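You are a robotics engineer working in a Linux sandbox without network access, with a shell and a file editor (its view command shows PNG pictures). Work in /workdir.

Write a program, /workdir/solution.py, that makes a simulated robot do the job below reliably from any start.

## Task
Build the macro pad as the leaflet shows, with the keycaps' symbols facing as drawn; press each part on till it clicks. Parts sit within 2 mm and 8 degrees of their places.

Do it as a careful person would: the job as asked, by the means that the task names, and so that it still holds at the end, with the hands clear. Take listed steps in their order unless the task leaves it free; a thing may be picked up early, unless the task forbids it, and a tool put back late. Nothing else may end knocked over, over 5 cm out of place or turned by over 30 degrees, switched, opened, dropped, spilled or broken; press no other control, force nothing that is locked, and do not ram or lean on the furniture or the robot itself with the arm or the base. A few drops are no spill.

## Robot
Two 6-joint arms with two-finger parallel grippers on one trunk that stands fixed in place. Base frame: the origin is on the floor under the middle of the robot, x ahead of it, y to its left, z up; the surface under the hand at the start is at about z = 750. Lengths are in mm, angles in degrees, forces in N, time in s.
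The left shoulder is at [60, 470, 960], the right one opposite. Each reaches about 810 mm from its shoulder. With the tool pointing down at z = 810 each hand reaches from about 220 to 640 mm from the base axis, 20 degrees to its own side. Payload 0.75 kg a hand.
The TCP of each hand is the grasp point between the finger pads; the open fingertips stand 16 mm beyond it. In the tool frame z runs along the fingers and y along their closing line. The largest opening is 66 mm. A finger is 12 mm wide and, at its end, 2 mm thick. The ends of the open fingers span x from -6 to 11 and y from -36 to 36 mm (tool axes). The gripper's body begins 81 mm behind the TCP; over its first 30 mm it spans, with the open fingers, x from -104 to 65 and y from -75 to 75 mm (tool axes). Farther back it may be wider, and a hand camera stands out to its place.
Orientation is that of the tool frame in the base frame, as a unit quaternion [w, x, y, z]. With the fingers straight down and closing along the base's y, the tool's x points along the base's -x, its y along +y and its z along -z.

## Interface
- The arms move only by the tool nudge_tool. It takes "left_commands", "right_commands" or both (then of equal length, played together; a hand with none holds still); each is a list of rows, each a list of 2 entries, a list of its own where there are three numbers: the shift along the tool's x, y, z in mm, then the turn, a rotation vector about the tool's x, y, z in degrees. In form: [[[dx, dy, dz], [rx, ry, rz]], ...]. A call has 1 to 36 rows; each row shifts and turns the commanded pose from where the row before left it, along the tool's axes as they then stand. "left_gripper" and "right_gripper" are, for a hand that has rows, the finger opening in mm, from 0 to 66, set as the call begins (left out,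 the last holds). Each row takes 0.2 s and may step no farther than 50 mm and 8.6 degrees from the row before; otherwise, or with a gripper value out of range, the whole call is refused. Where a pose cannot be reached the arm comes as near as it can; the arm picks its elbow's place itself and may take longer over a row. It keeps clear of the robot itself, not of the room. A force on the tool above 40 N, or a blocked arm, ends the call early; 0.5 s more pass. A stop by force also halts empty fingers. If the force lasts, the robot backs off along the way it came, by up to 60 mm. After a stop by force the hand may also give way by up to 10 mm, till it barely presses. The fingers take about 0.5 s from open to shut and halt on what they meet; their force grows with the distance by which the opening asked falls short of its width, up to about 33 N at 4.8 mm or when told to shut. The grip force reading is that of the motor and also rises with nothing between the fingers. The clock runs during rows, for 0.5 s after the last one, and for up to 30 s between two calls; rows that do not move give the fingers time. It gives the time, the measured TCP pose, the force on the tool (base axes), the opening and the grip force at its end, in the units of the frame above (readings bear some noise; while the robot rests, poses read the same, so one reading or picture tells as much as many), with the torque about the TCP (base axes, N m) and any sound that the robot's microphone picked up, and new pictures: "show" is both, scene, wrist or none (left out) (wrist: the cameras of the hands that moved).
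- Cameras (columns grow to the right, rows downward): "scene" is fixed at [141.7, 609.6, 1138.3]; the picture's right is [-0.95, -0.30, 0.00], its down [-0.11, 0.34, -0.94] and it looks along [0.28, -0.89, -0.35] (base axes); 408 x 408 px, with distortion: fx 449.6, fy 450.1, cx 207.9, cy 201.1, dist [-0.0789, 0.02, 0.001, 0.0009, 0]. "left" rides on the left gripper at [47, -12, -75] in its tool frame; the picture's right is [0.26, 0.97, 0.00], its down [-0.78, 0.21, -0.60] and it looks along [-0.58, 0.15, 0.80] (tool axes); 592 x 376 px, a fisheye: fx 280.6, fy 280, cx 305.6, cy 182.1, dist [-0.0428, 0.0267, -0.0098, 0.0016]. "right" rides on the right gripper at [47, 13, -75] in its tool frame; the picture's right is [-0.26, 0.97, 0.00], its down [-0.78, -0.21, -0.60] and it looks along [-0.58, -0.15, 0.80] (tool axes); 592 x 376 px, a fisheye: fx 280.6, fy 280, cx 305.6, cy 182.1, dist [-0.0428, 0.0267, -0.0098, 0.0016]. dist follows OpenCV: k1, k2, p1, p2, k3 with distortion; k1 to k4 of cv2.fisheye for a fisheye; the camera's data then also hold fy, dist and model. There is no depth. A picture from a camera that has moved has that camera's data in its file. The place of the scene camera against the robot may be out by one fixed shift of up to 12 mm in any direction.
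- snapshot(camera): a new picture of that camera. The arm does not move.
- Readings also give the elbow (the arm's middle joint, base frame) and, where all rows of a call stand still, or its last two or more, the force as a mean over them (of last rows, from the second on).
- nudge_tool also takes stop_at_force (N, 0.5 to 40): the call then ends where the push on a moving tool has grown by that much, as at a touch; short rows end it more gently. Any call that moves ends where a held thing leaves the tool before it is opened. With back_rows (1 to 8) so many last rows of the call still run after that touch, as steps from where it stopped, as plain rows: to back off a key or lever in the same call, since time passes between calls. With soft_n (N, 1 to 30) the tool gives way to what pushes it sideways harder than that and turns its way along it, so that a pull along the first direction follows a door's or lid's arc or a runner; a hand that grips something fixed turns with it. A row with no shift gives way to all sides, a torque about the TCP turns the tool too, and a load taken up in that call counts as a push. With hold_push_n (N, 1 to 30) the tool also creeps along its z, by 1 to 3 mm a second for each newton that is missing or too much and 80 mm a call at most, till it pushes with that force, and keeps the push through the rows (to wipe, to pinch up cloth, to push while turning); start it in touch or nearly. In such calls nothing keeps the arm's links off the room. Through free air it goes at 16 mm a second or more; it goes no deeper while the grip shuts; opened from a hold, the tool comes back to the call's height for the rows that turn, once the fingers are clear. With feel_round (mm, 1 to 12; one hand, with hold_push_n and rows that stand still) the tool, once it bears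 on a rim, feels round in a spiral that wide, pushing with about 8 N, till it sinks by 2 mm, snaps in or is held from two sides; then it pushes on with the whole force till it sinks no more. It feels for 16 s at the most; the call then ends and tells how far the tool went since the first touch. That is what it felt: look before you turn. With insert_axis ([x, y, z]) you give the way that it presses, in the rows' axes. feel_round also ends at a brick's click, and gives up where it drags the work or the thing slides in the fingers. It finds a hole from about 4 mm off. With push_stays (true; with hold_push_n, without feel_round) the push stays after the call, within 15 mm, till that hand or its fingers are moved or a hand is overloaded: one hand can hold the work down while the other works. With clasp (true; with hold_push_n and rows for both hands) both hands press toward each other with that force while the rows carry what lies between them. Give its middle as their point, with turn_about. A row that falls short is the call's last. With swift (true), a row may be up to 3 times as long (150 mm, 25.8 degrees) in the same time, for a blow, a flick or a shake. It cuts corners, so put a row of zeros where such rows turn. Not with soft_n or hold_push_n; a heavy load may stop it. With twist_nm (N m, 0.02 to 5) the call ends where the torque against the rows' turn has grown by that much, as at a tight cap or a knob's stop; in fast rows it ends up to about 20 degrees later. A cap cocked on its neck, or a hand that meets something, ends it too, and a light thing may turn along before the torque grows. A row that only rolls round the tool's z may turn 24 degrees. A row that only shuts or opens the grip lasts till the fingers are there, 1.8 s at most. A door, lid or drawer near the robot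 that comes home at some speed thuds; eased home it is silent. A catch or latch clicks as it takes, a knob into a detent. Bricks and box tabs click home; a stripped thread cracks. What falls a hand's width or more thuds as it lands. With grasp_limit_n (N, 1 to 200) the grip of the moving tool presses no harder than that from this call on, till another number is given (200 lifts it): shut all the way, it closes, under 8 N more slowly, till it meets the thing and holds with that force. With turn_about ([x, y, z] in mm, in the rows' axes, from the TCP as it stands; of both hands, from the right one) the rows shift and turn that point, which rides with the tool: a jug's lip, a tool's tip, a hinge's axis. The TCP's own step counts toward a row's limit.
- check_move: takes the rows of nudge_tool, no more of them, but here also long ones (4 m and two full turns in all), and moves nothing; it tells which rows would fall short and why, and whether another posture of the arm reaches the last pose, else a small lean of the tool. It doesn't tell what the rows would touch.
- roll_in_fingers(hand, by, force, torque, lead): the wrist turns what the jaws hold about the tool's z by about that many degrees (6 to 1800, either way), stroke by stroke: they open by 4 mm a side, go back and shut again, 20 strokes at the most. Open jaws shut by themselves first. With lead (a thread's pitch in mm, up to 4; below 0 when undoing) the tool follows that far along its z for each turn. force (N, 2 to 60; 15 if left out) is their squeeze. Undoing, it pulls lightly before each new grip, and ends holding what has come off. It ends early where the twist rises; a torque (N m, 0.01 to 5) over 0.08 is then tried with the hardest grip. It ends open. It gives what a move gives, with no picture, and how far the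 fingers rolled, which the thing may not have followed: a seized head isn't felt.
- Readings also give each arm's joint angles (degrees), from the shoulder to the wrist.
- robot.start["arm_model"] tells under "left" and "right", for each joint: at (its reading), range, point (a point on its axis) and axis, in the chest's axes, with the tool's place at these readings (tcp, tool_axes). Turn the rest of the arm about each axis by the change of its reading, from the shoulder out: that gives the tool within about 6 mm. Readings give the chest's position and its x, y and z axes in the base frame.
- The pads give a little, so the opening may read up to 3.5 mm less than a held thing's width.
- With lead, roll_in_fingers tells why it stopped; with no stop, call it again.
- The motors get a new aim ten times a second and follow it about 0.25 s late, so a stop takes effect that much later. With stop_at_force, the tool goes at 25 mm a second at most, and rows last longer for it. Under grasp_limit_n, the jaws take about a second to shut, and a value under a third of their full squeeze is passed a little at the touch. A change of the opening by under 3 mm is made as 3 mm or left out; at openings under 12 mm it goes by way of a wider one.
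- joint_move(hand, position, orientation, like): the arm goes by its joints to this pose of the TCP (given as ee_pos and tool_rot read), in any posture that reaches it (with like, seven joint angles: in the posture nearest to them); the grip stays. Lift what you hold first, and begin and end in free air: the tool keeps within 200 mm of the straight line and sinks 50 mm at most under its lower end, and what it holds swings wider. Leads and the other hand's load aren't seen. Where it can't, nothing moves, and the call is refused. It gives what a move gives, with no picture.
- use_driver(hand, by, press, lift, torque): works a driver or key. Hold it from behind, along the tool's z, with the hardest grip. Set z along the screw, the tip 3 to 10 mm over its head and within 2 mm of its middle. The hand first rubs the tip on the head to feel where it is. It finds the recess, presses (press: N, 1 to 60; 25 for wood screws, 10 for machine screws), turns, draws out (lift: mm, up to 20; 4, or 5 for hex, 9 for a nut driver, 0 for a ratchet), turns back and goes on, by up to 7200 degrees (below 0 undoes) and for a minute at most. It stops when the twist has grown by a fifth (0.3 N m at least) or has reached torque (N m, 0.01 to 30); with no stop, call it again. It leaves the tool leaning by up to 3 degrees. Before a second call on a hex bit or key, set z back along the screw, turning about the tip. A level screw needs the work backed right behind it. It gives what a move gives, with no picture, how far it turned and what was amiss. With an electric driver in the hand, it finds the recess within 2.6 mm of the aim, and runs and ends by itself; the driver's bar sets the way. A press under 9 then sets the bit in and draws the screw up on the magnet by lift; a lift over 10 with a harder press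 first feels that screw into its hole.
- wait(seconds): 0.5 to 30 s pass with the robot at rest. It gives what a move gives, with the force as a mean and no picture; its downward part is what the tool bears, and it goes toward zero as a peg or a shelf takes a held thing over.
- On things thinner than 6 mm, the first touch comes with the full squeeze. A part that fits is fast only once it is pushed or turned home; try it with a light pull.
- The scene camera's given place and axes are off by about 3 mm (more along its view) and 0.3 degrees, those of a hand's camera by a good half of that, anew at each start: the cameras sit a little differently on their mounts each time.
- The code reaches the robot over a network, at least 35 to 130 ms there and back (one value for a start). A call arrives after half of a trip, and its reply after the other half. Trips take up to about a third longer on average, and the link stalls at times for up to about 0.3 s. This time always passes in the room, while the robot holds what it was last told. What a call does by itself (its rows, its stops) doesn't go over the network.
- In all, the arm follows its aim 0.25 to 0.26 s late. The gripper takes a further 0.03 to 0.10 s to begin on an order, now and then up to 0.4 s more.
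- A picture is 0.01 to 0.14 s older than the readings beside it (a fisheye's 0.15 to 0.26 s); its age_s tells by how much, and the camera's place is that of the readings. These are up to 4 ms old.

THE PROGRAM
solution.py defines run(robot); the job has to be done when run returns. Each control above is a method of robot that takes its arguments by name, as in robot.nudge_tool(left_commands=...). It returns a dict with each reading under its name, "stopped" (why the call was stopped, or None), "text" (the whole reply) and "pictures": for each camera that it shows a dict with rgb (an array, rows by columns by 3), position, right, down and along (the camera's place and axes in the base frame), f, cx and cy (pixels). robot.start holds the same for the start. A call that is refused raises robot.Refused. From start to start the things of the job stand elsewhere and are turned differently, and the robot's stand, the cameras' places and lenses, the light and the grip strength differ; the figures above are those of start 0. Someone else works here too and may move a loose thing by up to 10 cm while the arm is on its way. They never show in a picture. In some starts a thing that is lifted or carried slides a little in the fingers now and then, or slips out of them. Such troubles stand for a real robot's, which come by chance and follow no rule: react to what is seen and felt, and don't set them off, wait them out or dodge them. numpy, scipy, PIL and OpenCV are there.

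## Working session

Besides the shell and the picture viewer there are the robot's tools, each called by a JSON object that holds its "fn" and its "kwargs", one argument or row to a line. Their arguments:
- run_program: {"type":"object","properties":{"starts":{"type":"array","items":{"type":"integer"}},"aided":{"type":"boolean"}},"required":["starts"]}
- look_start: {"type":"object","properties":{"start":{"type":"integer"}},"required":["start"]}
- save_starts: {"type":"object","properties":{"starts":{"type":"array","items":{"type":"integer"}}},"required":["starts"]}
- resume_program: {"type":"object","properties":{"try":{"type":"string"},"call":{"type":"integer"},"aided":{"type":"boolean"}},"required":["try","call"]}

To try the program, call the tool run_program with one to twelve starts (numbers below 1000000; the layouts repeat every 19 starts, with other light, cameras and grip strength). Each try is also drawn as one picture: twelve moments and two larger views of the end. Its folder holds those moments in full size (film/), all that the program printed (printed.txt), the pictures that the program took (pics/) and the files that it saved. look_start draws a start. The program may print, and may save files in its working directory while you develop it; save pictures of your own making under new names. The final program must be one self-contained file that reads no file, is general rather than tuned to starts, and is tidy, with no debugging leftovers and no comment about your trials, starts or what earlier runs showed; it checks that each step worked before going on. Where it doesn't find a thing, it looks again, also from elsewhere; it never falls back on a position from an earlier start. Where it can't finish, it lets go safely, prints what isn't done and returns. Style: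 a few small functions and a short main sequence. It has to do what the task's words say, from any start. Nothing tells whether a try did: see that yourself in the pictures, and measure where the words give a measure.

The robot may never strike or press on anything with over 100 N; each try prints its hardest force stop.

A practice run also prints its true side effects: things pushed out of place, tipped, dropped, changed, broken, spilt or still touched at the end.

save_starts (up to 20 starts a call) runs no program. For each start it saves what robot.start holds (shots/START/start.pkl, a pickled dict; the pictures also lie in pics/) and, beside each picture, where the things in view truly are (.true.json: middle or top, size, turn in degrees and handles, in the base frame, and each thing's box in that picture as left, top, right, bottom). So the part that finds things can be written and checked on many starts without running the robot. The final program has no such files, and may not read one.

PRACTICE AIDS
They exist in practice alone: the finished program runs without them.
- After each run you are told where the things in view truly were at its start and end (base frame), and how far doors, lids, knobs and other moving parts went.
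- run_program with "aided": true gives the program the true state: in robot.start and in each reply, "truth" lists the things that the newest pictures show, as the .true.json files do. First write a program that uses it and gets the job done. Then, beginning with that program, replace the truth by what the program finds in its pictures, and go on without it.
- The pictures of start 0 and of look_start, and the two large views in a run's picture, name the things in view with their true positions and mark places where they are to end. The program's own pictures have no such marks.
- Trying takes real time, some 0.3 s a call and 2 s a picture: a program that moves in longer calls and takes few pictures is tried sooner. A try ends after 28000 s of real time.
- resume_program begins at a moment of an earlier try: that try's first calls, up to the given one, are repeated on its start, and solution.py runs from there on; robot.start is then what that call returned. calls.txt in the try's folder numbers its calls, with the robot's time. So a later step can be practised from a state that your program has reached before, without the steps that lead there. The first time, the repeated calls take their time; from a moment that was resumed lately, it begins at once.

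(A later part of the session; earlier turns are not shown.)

View /workdir/v/m.png

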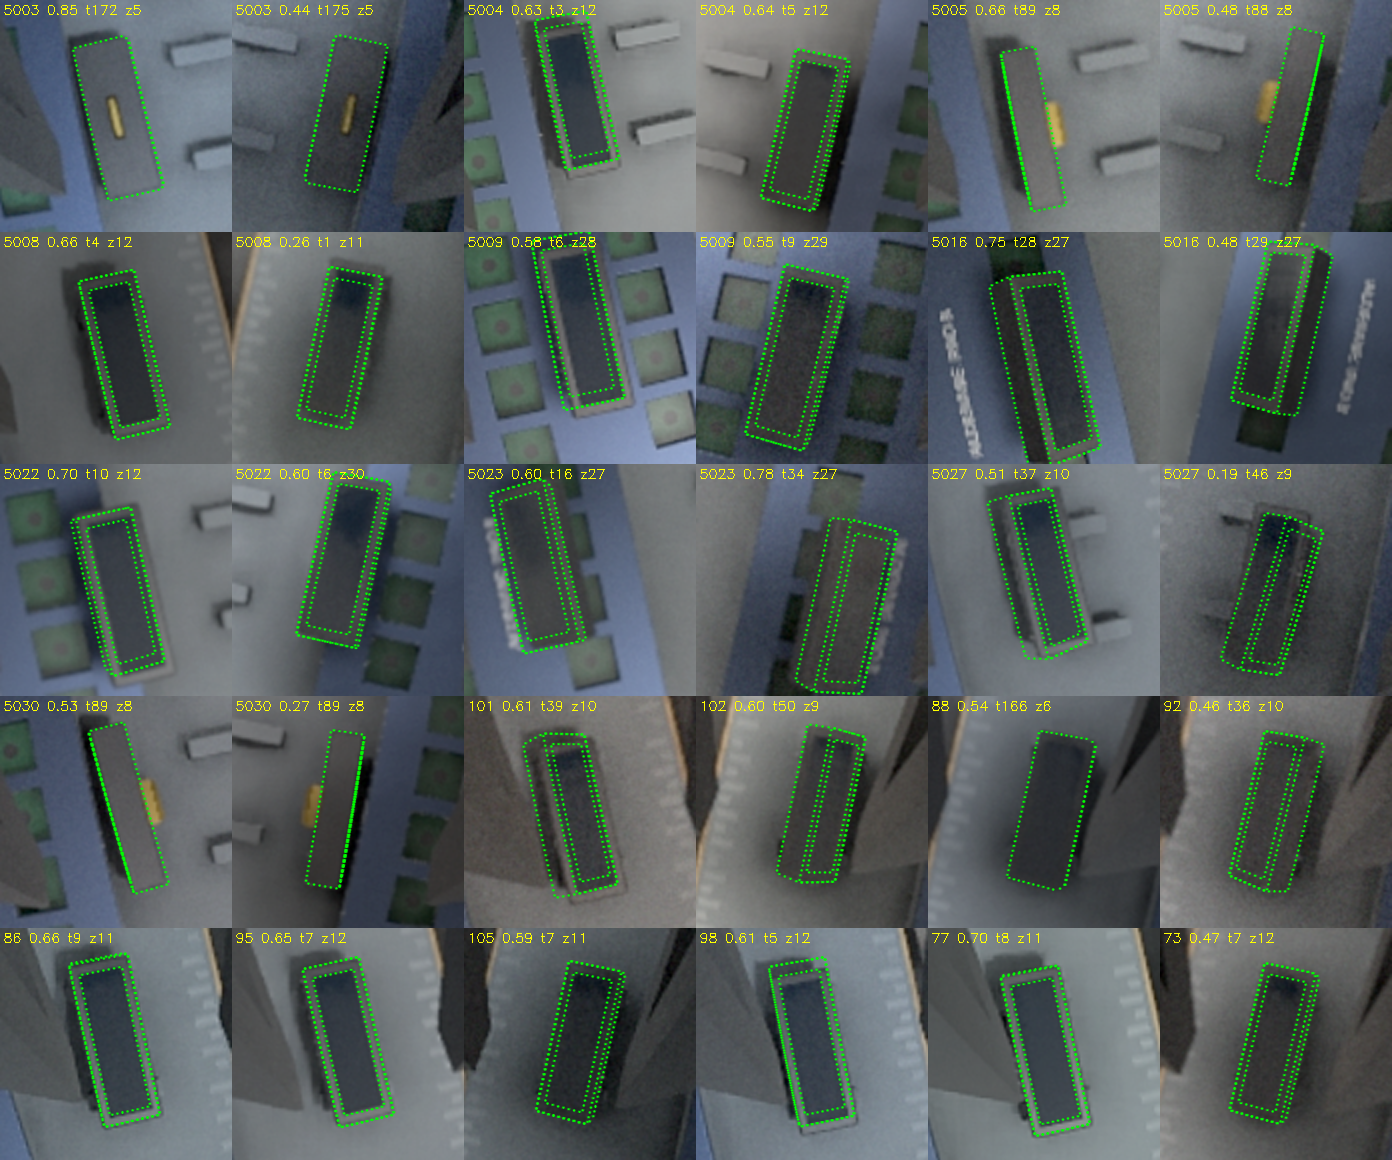

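```bash
cd /workdir; ls; diff main.py main_v9.py; wc -l main.py
```

```text
P1.pkl
W0.pkl
W1.pkl
__pycache__
an1.py
an2.py
ba0.py
ba1.py
core.py
crop.py
ctx.sh
data.py
dev.py
drop.py
drop5.py
drops.pkl
ds.pkl
dv.py
e1.py
e2.py
e3.py
e50.py
e51.py
ed.py
ed1.py
ed2.py
edge.py
exp023.py
fba.pkl
fba.py
g1.py
g2.py
lg.py
lib.py
main.py
main_v1.py
main_v2.py
main_v3.py
main_v4.py
main_v5.py
main_v6.py
main_v7.py
main_v8.py
main_v9.py
mont.py
montage.py
o1.py
o34.pkl
o35.pkl
only.py
picks.pkl
pics
plot.py
probe.py
reach.py
reach2.py
reg.py
runs
shots
sol_028.py
solution.py
start0
stray.py
t1.py
t10.py
t11.py
t12.py
t13.py
t14.py
t15.py
t16.py
t17.py
t18.py
t19.py
t2.py
t20.py
t21.py
t22.py
t23.py
t24.py
t25.py
t26.py
t27.py
t28.py
t29.py
t3.py
t30.py
t31.py
t32.py
t33.py
t34.py
t35.py
t36.py
t37.py
t38.py
t39.py
t4.py
t40.py
t41.py
t42.py
t43.py
t5.py
t50.py
t51.py
t52.py
t53.py
t54.py
t55.py
t56.py
t57.py
t58.py
t59.py
t6.py
t60.py
t61.py
t62.py
t63.py
t64.py
t65.py
t66.py
t67.py
t68.py
t69.py
t7.py
t70.py
t71.py
t72.py
t73.py
t74.py
t75.py
t76.py
t77.py
t78.py
t79.py
t8.py
t80.py
t81.py
t82.py
t83.py
t9.py
v
var.py
var2.py
vis.py
485,486c485
<         rgb = cv2.GaussianBlur(view.rgb, (0, 0), .5) / view.grey(board, [pad], near)
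<         hsv = cv2.cvtColor(rgb, cv2.COLOR_RGB2HSV)
---
>         hsv = cv2.cvtColor(cv2.GaussianBlur(view.rgb, (0, 0), .5) / view.grey(board, [pad], near), cv2.COLOR_RGB2HSV)
492,493d490
<         if kind is DISPLAY:
<             body = DISPLAY_GAIN(rgb, hsv, light)
556,562d552
< 
< def DISPLAY_GAIN(rgb, hsv, light):
<     tint = cv2.GaussianBlur(np.log(rgb[..., 2] / rgb[..., 0]), (0, 0), 1)
<     ground = np.minimum((tint / P[0]) ** 2 + (light / np.where(light > 0, .2, P[1])) ** 2, unlike(hsv, PAD.colour, .45)).clip(0, 4)
<     return ground - np.minimum(unlike(hsv, (20, .08, P[2]), .5), unlike(hsv, (218, .2, .45), .4)).clip(0, 7) - P[3]
< 
< P = [.04, .6, .6, 0]
1542 main.py
```

```bash
cd /workdir; sed -n 1,520p main.py
```

```text
"""Builds the macro pad: switches, keycaps, display and knobs, in the leaflet's order.

Everything is found with the hand cameras, first by colour and then by fitting its edges.
The same edge fit tells how far a hand truly is from its reading. Poses are 4 x 4 matrices in
the base frame; lengths are in mm and angles in degrees.
"""
import itertools
from dataclasses import dataclass

import cv2
import numpy as np
from numpy.linalg import inv, norm
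from scipy.spatial import ConvexHull
from scipy.spatial.transform import Rotation


class Trouble(Exception):
    """A step did not work."""


# ---------------------------------------------------------------------------------- geometry

UP = np.array([0., 0, 1])
DOWN = np.diag([-1., 1, -1])


def rot(vector):
    return cv2.Rodrigues(np.radians(np.asarray(vector, float)))[0]


def pose(place=(0, 0, 0), axes=np.eye(3)):
    M = np.eye(4)
    M[:3, :3], M[:3, 3] = axes, place
    return M


def twist(six):
    return pose(six[:3], rot(six[3:]))


def apply(M, points):
    return np.asarray(points, float) @ M[:3, :3].T + M[:3, 3]


def shifted(M, by):
    return pose(M[:3, 3] + by, M[:3, :3])


def gap(A, B=np.eye(4)):
    """The shift and the turn that take pose B to pose A."""
    turn = Rotation.from_matrix(A[:3, :3] @ B[:3, :3].T).as_rotvec(degrees=True)
    return np.r_[A[:3, 3] - B[:3, 3], turn]


def distance(A, B):
    return norm(gap(A, B) * [1, 1, 1, 2, 2, 2])


def nudged(M, six):
    return pose(M[:3, 3] + six[:3], rot(six[3:]) @ M[:3, :3])


def yaw_of(M):
    return np.degrees(np.arctan2(M[1, 0], M[0, 0]))


def tilt_of(M):
    return np.degrees(np.arccos(np.clip(M[2, 2], -1, 1)))


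def upright(place, yaw):
    return pose(place, rot(yaw * UP))


def wrapped(angle, period=360):
    return (angle + period / 2) % period - period / 2


def box(length, width, z, corner=0., at=(0, 0)):
    """The outline of a level rectangle, with rounded corners if asked."""
    points = []
    for k, signs in enumerate([(1, 1), (-1, 1), (-1, -1), (1, -1)]):
        centre = at + np.multiply(signs, [length / 2 - corner, width / 2 - corner])
        for t in np.radians(90 * k + np.linspace(0, 90, 4 if corner else 1)):
            points.append([*(centre + corner * np.array([np.cos(t), np.sin(t)])), z])
    return np.array(points)


def circle(diameter, z, count=24):
    t = np.arange(count) * 2 * np.pi / count
    return np.c_[diameter / 2 * np.cos(t), diameter / 2 * np.sin(t), np.full(count, z)]


def prism(outline, height):
    return np.vstack([outline, outline + height * UP])


def sides(*outlines):
    return [pair for o in outlines for pair in zip(o, np.roll(o, -1, 0))]


# ------------------------------------------------------------------------------------ models

class Shape:
    """A convex body with some sharp lines on it."""

    def __init__(self, solid, lines=(), silhouette=True):
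        self.solid, self.silhouette = np.vstack(solid), silhouette
        self.lines = np.reshape(lines, (-1, 2, 3))
        hull = ConvexHull(self.solid)
        self.planes, self.area = np.unique(hull.equations.round(4), axis=0), hull.area
        self.middle, self.size = (self.solid.max(0) + self.solid.min(0)) / 2, np.ptp(self.solid, axis=0)
        self.radius = norm(self.solid - self.middle, axis=1).max()

    def edges(self, eye):
        """The segments that show as edges from the eye."""
        if not self.silhouette:
            return self.lines
        rays, ahead = self.solid - eye, self.middle - eye
        across = np.cross(ahead, [1, .1, .01])
        flat = np.c_[rays @ across, rays @ np.cross(ahead, across) / norm(ahead)]
        flat *= 1000 / (rays @ ahead)[:, None]
        rim = cv2.convexHull(flat.astype(np.float32), returnPoints=False).ravel()
        return np.vstack([self.lines[~self.hides(eye, self.lines.mean(1), -.3)], sides(self.solid[rim])])

    def hides(self, eye, points, margin):
        outside = self.planes[:, :3] @ eye + self.planes[:, 3] - margin
        slope = (points - eye) @ self.planes[:, :3].T
        crossing = -outside / np.where(np.abs(slope) < 1e-9, 1e-9, slope)
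        enter = np.where(slope < 0, crossing, 0).max(1).clip(0)
        return enter < np.where(slope >= 0, crossing, 1).min(1).clip(None, 1)


@dataclass(eq=False)
class Kind:
    """How a thing looks and, for a part, how it is held and fitted. Its origin is at its foot."""
    name: str
    shape: Shape
    colour: tuple = ()      # hue, saturation and brightness, against the grey mat
    patches: tuple = ()     # where it has that colour
    contrast: float = .1    # how much they stand out at the least
    yaws: tuple = (0,)      # the turns to try in a search
    symmetry: float = 90    # the turn after which it is the same again; 0 if it is round
    rest: float = 0         # height of the foot over the mat while it lies ready
    grip: float = 0         # height of the fingertips over the foot
    width: float = 0        # the opening that holds it
    top: float = 0          # its height
    seat: float = 0         # height of the foot over the pad's top when it is home
    hover: float = 0        # height over that from which it is pressed on
    entry: float = 0        # height over that below which it is in its hole or on its pin
    push: float = 22        # the push, in N, under which it does not yet slide in the fingers
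    pieces: tuple = ()      # its bodies and flat marks from the foot up, each with its colour
    tilts: tuple = ()       # how it may come to lie after a fall, turned about its y; the least first

    @property
    def corners(self):
        return np.vstack([points for points, _ in self.pieces])


@dataclass(eq=False)
class Thing:
    kind: Kind
    at: np.ndarray
    margin: float = .7

    @property
    def place(self):
        return self.at[:3, 3]

    @property
    def middle(self):
        return apply(self.at, self.kind.shape.middle)

    def aside(self, places):
        """How far these places lie outside its outline."""
        shape = self.kind.shape
        return (np.abs(apply(inv(self.at), places) - shape.middle) - shape.size / 2)[..., :2].max(-1)

    def clearance(self, points):
        points = apply(inv(self.at), points)
        return np.min([np.maximum(p.min(0) - points, points - p.max(0)).max(1) for p, _ in self.kind.pieces], axis=0)


def moved(things, move):
    return [Thing(t.kind, move @ t.at) for t in things]


def carry(things, move):
    for thing in things:
        thing.at = move @ thing.at


WHITE, BLACK, CREAM, RED = (30, .02, 2.1), (30, .05, .45), (38, .2, 1.6), (5, .68, 1.2)
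GOLD, SILVER = (39, .68, 1.5), (28, .03, 1.9)


def keycap(name, colour, ink, symmetry, *symbol):
    solid = [box(17.8, 17.8, 0, 2.2), box(17.2, 17.2, 4.8, 2.2), box(14.5, 14.5, 11.7, 2.2)]
    marks = [np.c_[np.array(s)[:, :2], np.full(len(s), 11.7)] for s in symbol]
    underside = [box(15, 15, 0), circle(7, 0, 12)]
    pieces = [(np.vstack(solid), (*colour[:2], .8 * colour[2]))] + [(mark, ink) for mark in marks]
    return Kind(name + ' keycap', Shape(solid, sides(*marks, *underside)), colour, [box(16, 16, 9)],
                yaws=(0, 30, -30), symmetry=symmetry, grip=3.2, width=16.8, top=11.7, seat=6, hover=7, entry=3.5,
                pieces=pieces, tilts=(0, 103, 180))


def arrows(way):
    return [[(3.7, way * y), (-3.7, way * y), (0, way * (y - 4.17))] for y in (4.17, 0)]


def knob(name, colour, metal, diameter):
    foot, top, hole = circle(diameter, 0, 32), circle(diameter, 15.7, 32), circle(6.5, 0, 16)
    return Kind(name + ' knob', Shape([foot, top], sides(top, hole)), colour, [top],
                symmetry=0, grip=4, width=diameter - .4, top=15.7, seat=2.2, hover=14, entry=7.5, push=11,
                pieces=[(hole, BLACK), (np.vstack([foot, top]), metal)], tilts=(0, 90, 180))


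PAD_HEIGHT = 17.8
HOLES = [(x, 23.5 + 19.05 * (k - 1.5)) for x in (6, -37) for k in range(4)]
SLOT = (42, 23.5)
SHAFTS = [(22, -47), (-29, -47)]
RAIL_Y, RAIL_WIDTH = 244, 12
RAILS = [box(230, RAIL_WIDTH, 13.5, at=(0, y)) for y in (RAIL_Y, -RAIL_Y)]
PLUS = [p for x, y in [(1, 1), (-1, 1), (-1, -1), (1, -1)]
        for p in [(3.5 * x, .84 * y), (.84 * x, .84 * y), (.84 * x, 3.5 * y)][::x * y]]

BOARD = Kind('board', Shape([box(230, 500, -2), box(230, 500, -8)],
                            sides(*RAILS) + sides(box(230, 470, -2))[1::2], False),
             (33, .45, 1.8), RAILS, .04, range(-30, 31, 5),
             pieces=[(prism(box(230, 500, 0), -8), None)] + [(prism(rail, -13.5), None) for rail in RAILS])
PAD = Kind('pad', Shape([box(114, 150, -1.5, 5.7), box(114, 150, -15, 5.7)],
                        sides(box(114, 150, 0, 5.7), box(3.8, 13.1, 0, at=SLOT),
                              *[box(14.45, 14.45, 0, at=h) for h in HOLES]), False),
           (223, .38, .75), [box(114, 150, 0)], .1, range(-40, 41, 10), rest=PAD_HEIGHT,
           pieces=[(prism(box(114, 150, 0), -PAD_HEIGHT), None)]
           + [(prism(box(8, 8, 0, at=shaft), 14), None) for shaft in SHAFTS])
HOUSING = np.vstack([box(12.6, 12.6, 3.3), box(15.4, 15.4, 7.9), box(15.4, 15.4, 9.3), box(11.75, 11.75, 14.6)])
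SWITCH = Kind('switch', Shape([HOUSING], sides(box(6.4, 6.4, 14.6))),
              (5, .68, 1.5), [box(6.4, 6.4, 15)], yaws=(0, 30, -30),
              rest=1, grip=10.4, width=13.2, top=18, seat=-7.9, hover=7.5, entry=4,
              pieces=[(prism(circle(3.6, 0), 3.3), CREAM), (HOUSING, CREAM),
                      (box(6.4, 6.4, 14.6), RED), (prism(circle(4, 14.6), 3.4), RED)],
              tilts=(32, 0, 60, 73, 105, 118, 138, 180))
KEYCAPS = [  # in the order of HOLES: the back row, then the front row, each from the right
    keycap('green', (114, .54, 1.2), WHITE, 360, [(3.3, 2.64), (-3.3, 2.64), (0, -4.23)]),
    keycap('yellow', (45, .74, 2.2), (43, .58, .6), 180, *[box(6.1, 1.84, 0, at=(0, y)) for y in (1.75, -1.75)]),
    keycap('orange', (23, .77, 2.1), WHITE, 90, box(6.06, 6.06, 0)),
    keycap('red', (2, .75, 1.6), WHITE, 90, circle(6.64, 0, 16)),
    keycap('white', (29, .1, 2.2), BLACK, 90, PLUS),
    keycap('purple', (276, .51, 1.4), WHITE, 180, box(2.15, 7.54, 0)),
    keycap('blue', (227, .58, 1.6), WHITE, 360, *arrows(1)),
    keycap('teal', (173, .58, 1.4), WHITE, 360, *arrows(-1))]
CASE = prism(box(15.8, 46, 6.3), 10)
DISPLAY = Kind('display', Shape([CASE], sides(box(11.6, 39.8, 16.3), box(16, 46, 16.3))),
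               (218, .08, .45), [box(14.8, 45, 16.3)], yaws=range(-90, 90, 15),
               symmetry=180, grip=10, width=16.1, top=16.3, seat=-6.3, hover=9, entry=3,
               pieces=[(prism(box(2.5, 11, 0), 6.3), GOLD), (CASE, BLACK)], tilts=(0, 40, 90, 180))
KNOBS = [knob('small', (39, .68, 1.9), GOLD, 19.2), knob('large', (28, .04, 2.3), SILVER, 29.2)]
STEPS = ([(SWITCH, hole) for hole in HOLES[3::-1] + HOLES[:3:-1]] + list(zip(KEYCAPS, HOLES))
         + [(DISPLAY, SLOT)] + list(zip(KNOBS, SHAFTS)))

# A shut finger in the tool frame: its blade, its knuckle, and the edges that the camera sees.
TIP = np.array([-1.35, 0, 16.3])
BLADE = np.array([TIP, [8, 0, 16.4], [-1.35, 3, 16.3], [8, 3, 16.6],
                  [-27, 7, -56], [-27, 30, -56], [19, 5, -38], [19.3, 25.5, -38]])
KNUCKLE = np.array([[x, y, z] for y in (4.5, 40) for x, z in
                    [(-27, -80), (-27, -56), (19, -36), (28, -42), (33, -54), (30, -80)]])
FINGER_LINES = np.array([[[-24.93, 6.41, -49.7], [-1.35, -.1, 16.3]], [[-1.35, -.1, 16.3], [8, 0, 16.4]],
                         [[8.07, 3, 16.6], [18.1, 23.08, -32.3]]])
FINGERS = [(way, Kind('finger', Shape([body * [1, way, 1]]))) for way in (1, -1) for body in (BLADE, KNUCKLE)]
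PALM = np.array([[x, y, -81] for x in np.linspace(-104, 65, 13) for y in (-75, -55, -38, -20, 0, 20, 38, 55, 75)
                 if abs(x) < 40 or abs(y) < 25])
WRIST = np.array([0, 0, -200])


def hand_points(opening):
    """Points on the outside of the fingers and the gripper's body."""
    blade = [BLADE[:4] + share * (BLADE[[4, 6, 5, 7]] - BLADE[:4]) for share in (0, .06, .12, .2, .3, .45, .7, 1)]
    finger = np.vstack(blade + [KNUCKLE]) + [0, opening / 2, 0]
    return np.vstack([finger, finger * [1, -1, 1], PALM, WRIST + [0, 0, -40]])


# ------------------------------------------------------------------------------------ vision

NEAR, WIDE = (8, 5, 3, 2), (24, 16, 10, 7, 5, 3, 2)     # how far edges are sought, round by round, px
LEVEL = (3, 3, .01, .01, .01, 6)                        # the freedom of a thing that lies level
GOOD, FAIR, POOR = .8, .55, .3                          # shares of a model's edges that are found


def guesses(*offsets):
    """No offset, then each of these either way."""
    return [np.zeros(6)] + [way * np.array(o, float) for o in offsets for way in (1, -1)]


class View:
    """One picture of a hand camera, with the camera's pose and what the hand hides of it."""

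    def __init__(self, picture, at, blockers=()):
        self.rgb, self.at, self.blockers = picture['rgb'].astype(np.float32) + 1, at, list(blockers)
        self.focal = np.array([picture['f'], picture['fy']])
        self.centre = np.array([picture['cx'], picture['cy']])
        self.bend = [*picture['dist'][::-1], 1]
        light, tint = np.sqrt(self.rgb + 3).mean(2, keepdims=True), np.log(self.rgb + 30)
        self.tones = cv2.GaussianBlur(16 * light + 250 * (tint - tint.mean(2, keepdims=True)), (0, 0), .7)

    @property
    def fingers(self):
        return self.blockers[:len(FINGERS)]

    def project(self, points):
        p = apply(inv(self.at), points)
        radius = np.hypot(p[..., :1], p[..., 1:2]) + 1e-9
        angle = np.arctan2(radius, p[..., 2:])
        return self.centre + self.focal * p[..., :2] * angle * np.polyval(self.bend, angle ** 2) / radius

    def shows(self, points, covers):
        """Which points are in the picture and behind none of the covers."""
        uv, eye = self.project(points), self.at[:3, 3]
        shown = (uv > 4).all(1) & (uv < np.array(self.rgb.shape[1::-1]) - 5).all(1)
        shown &= norm(uv - self.centre, axis=1) < 270
        rays = (points - eye) / norm(points - eye, axis=1, keepdims=True)
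        for cover in covers if shown.any() else ():
            shape = cover.kind.shape
            middle = apply(cover.at, shape.middle) - eye
            near = shown & (middle @ middle - (rays @ middle) ** 2 < (shape.radius + 2) ** 2)
            if near.any():
                into = inv(cover.at)
                shown[near] = ~shape.hides(apply(into, eye), apply(into, points[near]), cover.margin)
        return shown

    def samples(self, things, covers):
        """Points along the visible edges of the things, and the edges' directions there."""
        found = [np.zeros((0, 6))]
        for thing in things:
            edges = apply(thing.at, thing.kind.shape.edges(apply(inv(thing.at), self.at[:3, 3])))
            pixels = norm(np.diff(self.project(edges), axis=1)[:, 0], axis=1)
            counts = np.maximum(pixels // 2.5, pixels > 1.2).clip(0, 150).astype(int)
            which = np.repeat(np.arange(len(edges)), counts)
            share = (np.arange(len(which)) - (counts.cumsum() - counts)[which] + .5) / counts[which]
            along = edges[which, 1] - edges[which, 0]
            points = edges[which, 0] + along * share[:, None]
            shown = self.shows(points, [t for t in things + covers if t is not thing])
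            found.append(np.c_[points, along / norm(along, axis=1, keepdims=True)][shown])
        return np.hsplit(np.vstack(found), 2)

    def seek(self, uv, normals, reach):
        """How far along each normal the nearest clear edge lies, and how clear it is."""
        steps = np.arange(-reach - 1.5, reach + 1.6, .5)
        line = uv[:, None] + steps[:, None] * normals[:, None]
        aside = normals[:, None, ::-1] * [1, -1]
        profile = sum(cv2.remap(self.tones, (line + k * aside).astype(np.float32), None, cv2.INTER_LINEAR)
                      for k in (-1, 0, 1)) / 3
        slope, steps = norm(profile[:, 2:] - profile[:, :-2], axis=2), steps[2:-2]
        peak = (slope[:, 1:-1] >= slope[:, :-2]) & (slope[:, 1:-1] > slope[:, 2:])
        score = peak * slope[:, 1:-1].clip(0, 25) ** .7 * np.exp(-.5 * (steps / (.6 * reach)) ** 2)
        rows, best = np.arange(len(uv)), score.argmax(1)
        a, b, c = (slope[rows, best + k] for k in range(3))
        offset = steps[best] + np.clip(.25 * (a - c) / np.minimum(a - 2 * b + c, -1e-6), -.5, .5)
        return offset, (peak[rows, best] & (b > 3)) * np.minimum(b / 12, 1)

    def align(self, things, covers, frame, freedom, reaches=NEAR, start=np.zeros(6), least=20):
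        """Moves the things as one onto their edges in the picture. Freedom is how far they may well be
        off, along and about the frame's axes. Gives the share of edges that match, and the move."""
        def move(x):
            return frame @ twist(x) @ inv(frame)

        def miss(x):
            return ((self.project(apply(move(x), points)) - uv) * normals).sum(1) - offset

        x, prior = start, np.diag(1 / np.square(freedom))
        for reach in reaches:
            points, along = self.samples(moved(things, move(x)), covers)
            if len(points) < least:
                return 0, np.eye(4)
            uv = self.project(points)
            normals = (self.project(points + .1 * along) - uv)[:, ::-1] * [1, -1]
            normals /= norm(normals, axis=1, keepdims=True) + 1e-9
            offset, clarity = self.seek(uv, normals, reach)
            points = apply(inv(move(x)), points)
            rest = miss(x)
            J = np.transpose([(miss(x + .01 * e) - rest) / .01 for e in np.eye(6)])
            for _ in range(4):
                weight = clarity ** 2 / (1 + (4 * rest / reach) ** 2) / (.5 + reach / 5) ** 2
                step = -np.linalg.solve(J.T @ (J * weight[:, None]) + prior, J.T @ (weight * rest) + prior @ x)
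                x, rest = x + step, rest + J @ step
        allowed = np.maximum(.7, 100 / norm(points - self.at[:3, 3], axis=1))
        return np.mean((np.abs(rest) < allowed) & (clarity > 0)), move(x)

    def fit(self, things, covers, frame, freedom, starts):
        """Aligns from one start after the other, and then from afar, till the match is good."""
        best = 0, np.eye(4)
        for reaches, start in [(NEAR, s) for s in starts] + [(WIDE, starts[0])]:
            result = self.align(things, covers, frame, freedom, reaches, start)
            best = result if result[0] > best[0] + .08 else best
            if best[0] > GOOD:
                break
        match, move = best
        if things[0].kind is DISPLAY and tilt_of(things[0].at) < 30:
            move = pose(self.screen_offset(move @ things[0].at)) @ move
        return match, move

    def screen_offset(self, at):
        """The two ends of a display's frame are easily taken for those of its screen, which is darker.
        Gives the shift that sets this right."""
        along, shifts = np.arange(-30, 30, .25), np.arange(-5, 5, .25)
        uv = self.project(apply(at, [[[x, y, DISPLAY.top] for x in range(-4, 5)] for y in along]))
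        light = np.log(cv2.remap(self.rgb.mean(2), uv.astype(np.float32), None, cv2.INTER_LINEAR) + 1).mean(1)
        frame, screen = (np.interp(shifts + [[y], [-y]], along, light) for y in (21.2, 18.6))
        shift = shifts[np.tanh(frame - screen).sum(0).argmax()]
        return at[:3, 1] * shift * (abs(shift) > 1.5)

    def grey(self, board=None, covers=(), near=None):
        """The colour of the mat, near a place if given; while that is not found, of the picture's middle tones."""
        if board:
            points = apply(board.at, np.mgrid[-100:101:8, -230:231:8, 0:1].reshape(3, -1).T)
            points = points[self.shows(points, self.blockers + list(covers))]
            if near is not None:
                points = points[np.argsort(norm(points - near, axis=1))[:60]]
            if len(points) > 30:
                return np.median(self.rgb[tuple(self.project(points).round().astype(int).T[::-1])], axis=0)
        pixels = self.rgb[::4, ::4].reshape(-1, 3)
        low, high = np.percentile(pixels.sum(1), [55, 85])
        return np.median(pixels[(pixels.sum(1) >= low) & (pixels.sum(1) <= high)], axis=0)

    def colour_map(self, kind, centre, board, cell, half):
        """A level grid of places for the kind's foot, and how much its colour shows over each."""
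        places = centre + cell * np.mgrid[-half:half, -half:half, 0:1].transpose(1, 2, 3, 0)[:, :, 0]
        uv = self.project(places + kind.patches[0][0, 2] * UP)
        flat = cv2.remap(self.rgb / self.grey(board), uv.astype(np.float32), None, cv2.INTER_LINEAR)
        return places, np.exp(-.5 * unlike(cv2.cvtColor(flat + 1e-3, cv2.COLOR_RGB2HSV), kind.colour, .45))

    def candidates(self, kind, floor, board=None, cell=1.5):
        """Things of this kind wherever a patch of its colour and size stands out, the likeliest first."""
        z = floor + kind.rest
        centre = np.r_[self.at[:2, 3] + self.at[:2, 2] * (self.at[2, 3] - z) / 2, z]
        places, alike = self.colour_map(kind, centre, board, cell, 200)
        found = []
        for yaw in kind.yaws:
            score = stands_out(alike, kind, yaw, cell)
            peaks = (score == cv2.dilate(score, np.ones((9, 9)))) & (score > kind.contrast)
            found += [(s, upright(p, yaw)) for s, p in zip(score[peaks], places[peaks])]
        return [Thing(kind, at) for _, at in sorted(found, key=lambda f: -f[0])]

    def colour_offset(self, part, board, cell=.5):
        """The shift, in the part's axes, to where its colour shows best close by."""
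        places, alike = self.colour_map(part.kind, part.place, board, cell, 50)
        score = stands_out(alike, part.kind, yaw_of(part.at), cell)
        score[norm(places - part.place, axis=2) > 12] = -1
        return np.r_[apply(inv(part.at), places.reshape(-1, 3)[score.argmax()]), 0, 0, 0]

    def best_of(self, group, places, covers, freedom, needed):
        """The pose of a large thing that matches best, if enough of it is in the picture."""
        best = needed, None
        for at in places:
            trial = moved(group, at @ inv(group[0].at))
            match, move = self.align(trial, self.blockers + covers, at, freedom, WIDE, least=130)
            best = (match, move @ at) if match > best[0] else best
        return best[1]


def unlike(hsv, colour, shading):
    """How far each pixel is from a colour whose brightness varies with the shading."""
    h, s, v = colour
    return ((wrapped(hsv[..., 0] - h) * s / 6) ** 2 + ((hsv[..., 1] - s) / .16) ** 2
            + (np.log(hsv[..., 2] / v) / shading) ** 2)


def stands_out(alike, kind, yaw, cell):
    """For each place, the mean over the kind's patches less the mean over a band around them."""
    outlines = [(p @ rot(yaw * UP).T)[:, 1::-1] / cell for p in kind.patches]
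    half = int(np.abs(outlines).max()) + 6
    inside = np.zeros((2 * half + 1,) * 2, np.uint8)
    cv2.fillPoly(inside, [(o + half).round().astype(np.int32) for o in outlines], 1)
    band = cv2.dilate(inside, np.ones((9, 9))) - cv2.dilate(inside, np.ones((3, 3)))
    return cv2.filter2D(alike, -1, inside / inside.sum() - band / band.sum(), borderType=cv2.BORDER_CONSTANT)


class Search:
    """Looks in one picture for a part that may lie anyhow, by where its colours show."""
    BORDER = 200

    def __init__(self, view, kind, near, board, pad, others):
        self.view, self.kind, self.covers = view, kind, view.blockers + [pad] + others
        self.colours = list(dict.fromkeys(colour for _, colour in sorted(kind.pieces, key=lambda p: -np.ptp(p[0]))))
        rgb = cv2.GaussianBlur(view.rgb, (0, 0), .5) / view.grey(board, [pad], near)
        hsv = cv2.cvtColor(rgb, cv2.COLOR_RGB2HSV)
        light = np.log(hsv[..., 2])
        ground = np.minimum((hsv[..., 1] / .07) ** 2 + (light / np.where(light > 0, .2, .45)) ** 2,
                            unlike(hsv, PAD.colour, .35)).clip(0, 4)
        body, mark = (ground - unlike(hsv, colour, .6).clip(0, 7) for colour in self.colours)
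        body[(view.rgb.max(2) > 248) & (kind in KNOBS)] = 4     # glare
        if kind is DISPLAY:
            body = DISPLAY_GAIN(rgb, hsv, light)
        self.gains = np.dstack([body, 1.5 * mark - .5 * body, -body.clip(0)]).astype(np.float32) / 4
        for thing in others + view.blockers:
            outline = view.project(apply(thing.at, thing.kind.shape.solid)).round().astype(np.int32)
            cv2.fillConvexPoly(self.gains, cv2.convexHull(outline), (0, 0, 0))
        self.gains = np.pad(self.gains, [[self.BORDER]] * 2 + [[0]])

    def sketch(self, at, corner, size):
        """Where a part at this pose would show its body, its marks, and a band round both."""
        labels = np.zeros((size, size), np.uint8)
        facing = apply(inv(at), self.view.at[:3, 3])[2] > self.kind.top / 2
        for points, colour in self.kind.pieces[::1 if facing else -1]:
            outline = (16 * (self.view.project(apply(at, points)) - corner)).astype(np.int32)
            outline = cv2.convexHull(outline) if np.ptp(points[:, 2]) else outline
            cv2.fillPoly(labels, [outline], 1 + self.colours.index(colour), shift=4)
        band = cv2.dilate(labels.clip(0, 1), np.ones((7, 7))) - cv2.dilate(labels.clip(0, 1), np.ones((3, 3)))
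        return np.dstack([labels == 1, labels == 2, band]).astype(np.float32)

    def slide(self, at, reach):
        """The best score of a part that is shifted over the board from this pose, and its pose there."""
        middle = apply(at, self.kind.shape.middle)
        uv, scale = self.view.project(middle), self.view.focal[0] / norm(middle - self.view.at[:3, 3])
        half, play = int(scale * (self.kind.shape.radius + 2)) + 4, int(scale * reach)
        x, y = (uv.round() - half - play + self.BORDER).astype(int)
        size = 2 * (half + play) + 1
        window = self.gains[max(y, 0):y + size, max(x, 0):x + size]
        if window.shape[:2] != (size, size):
            return 0, at
```

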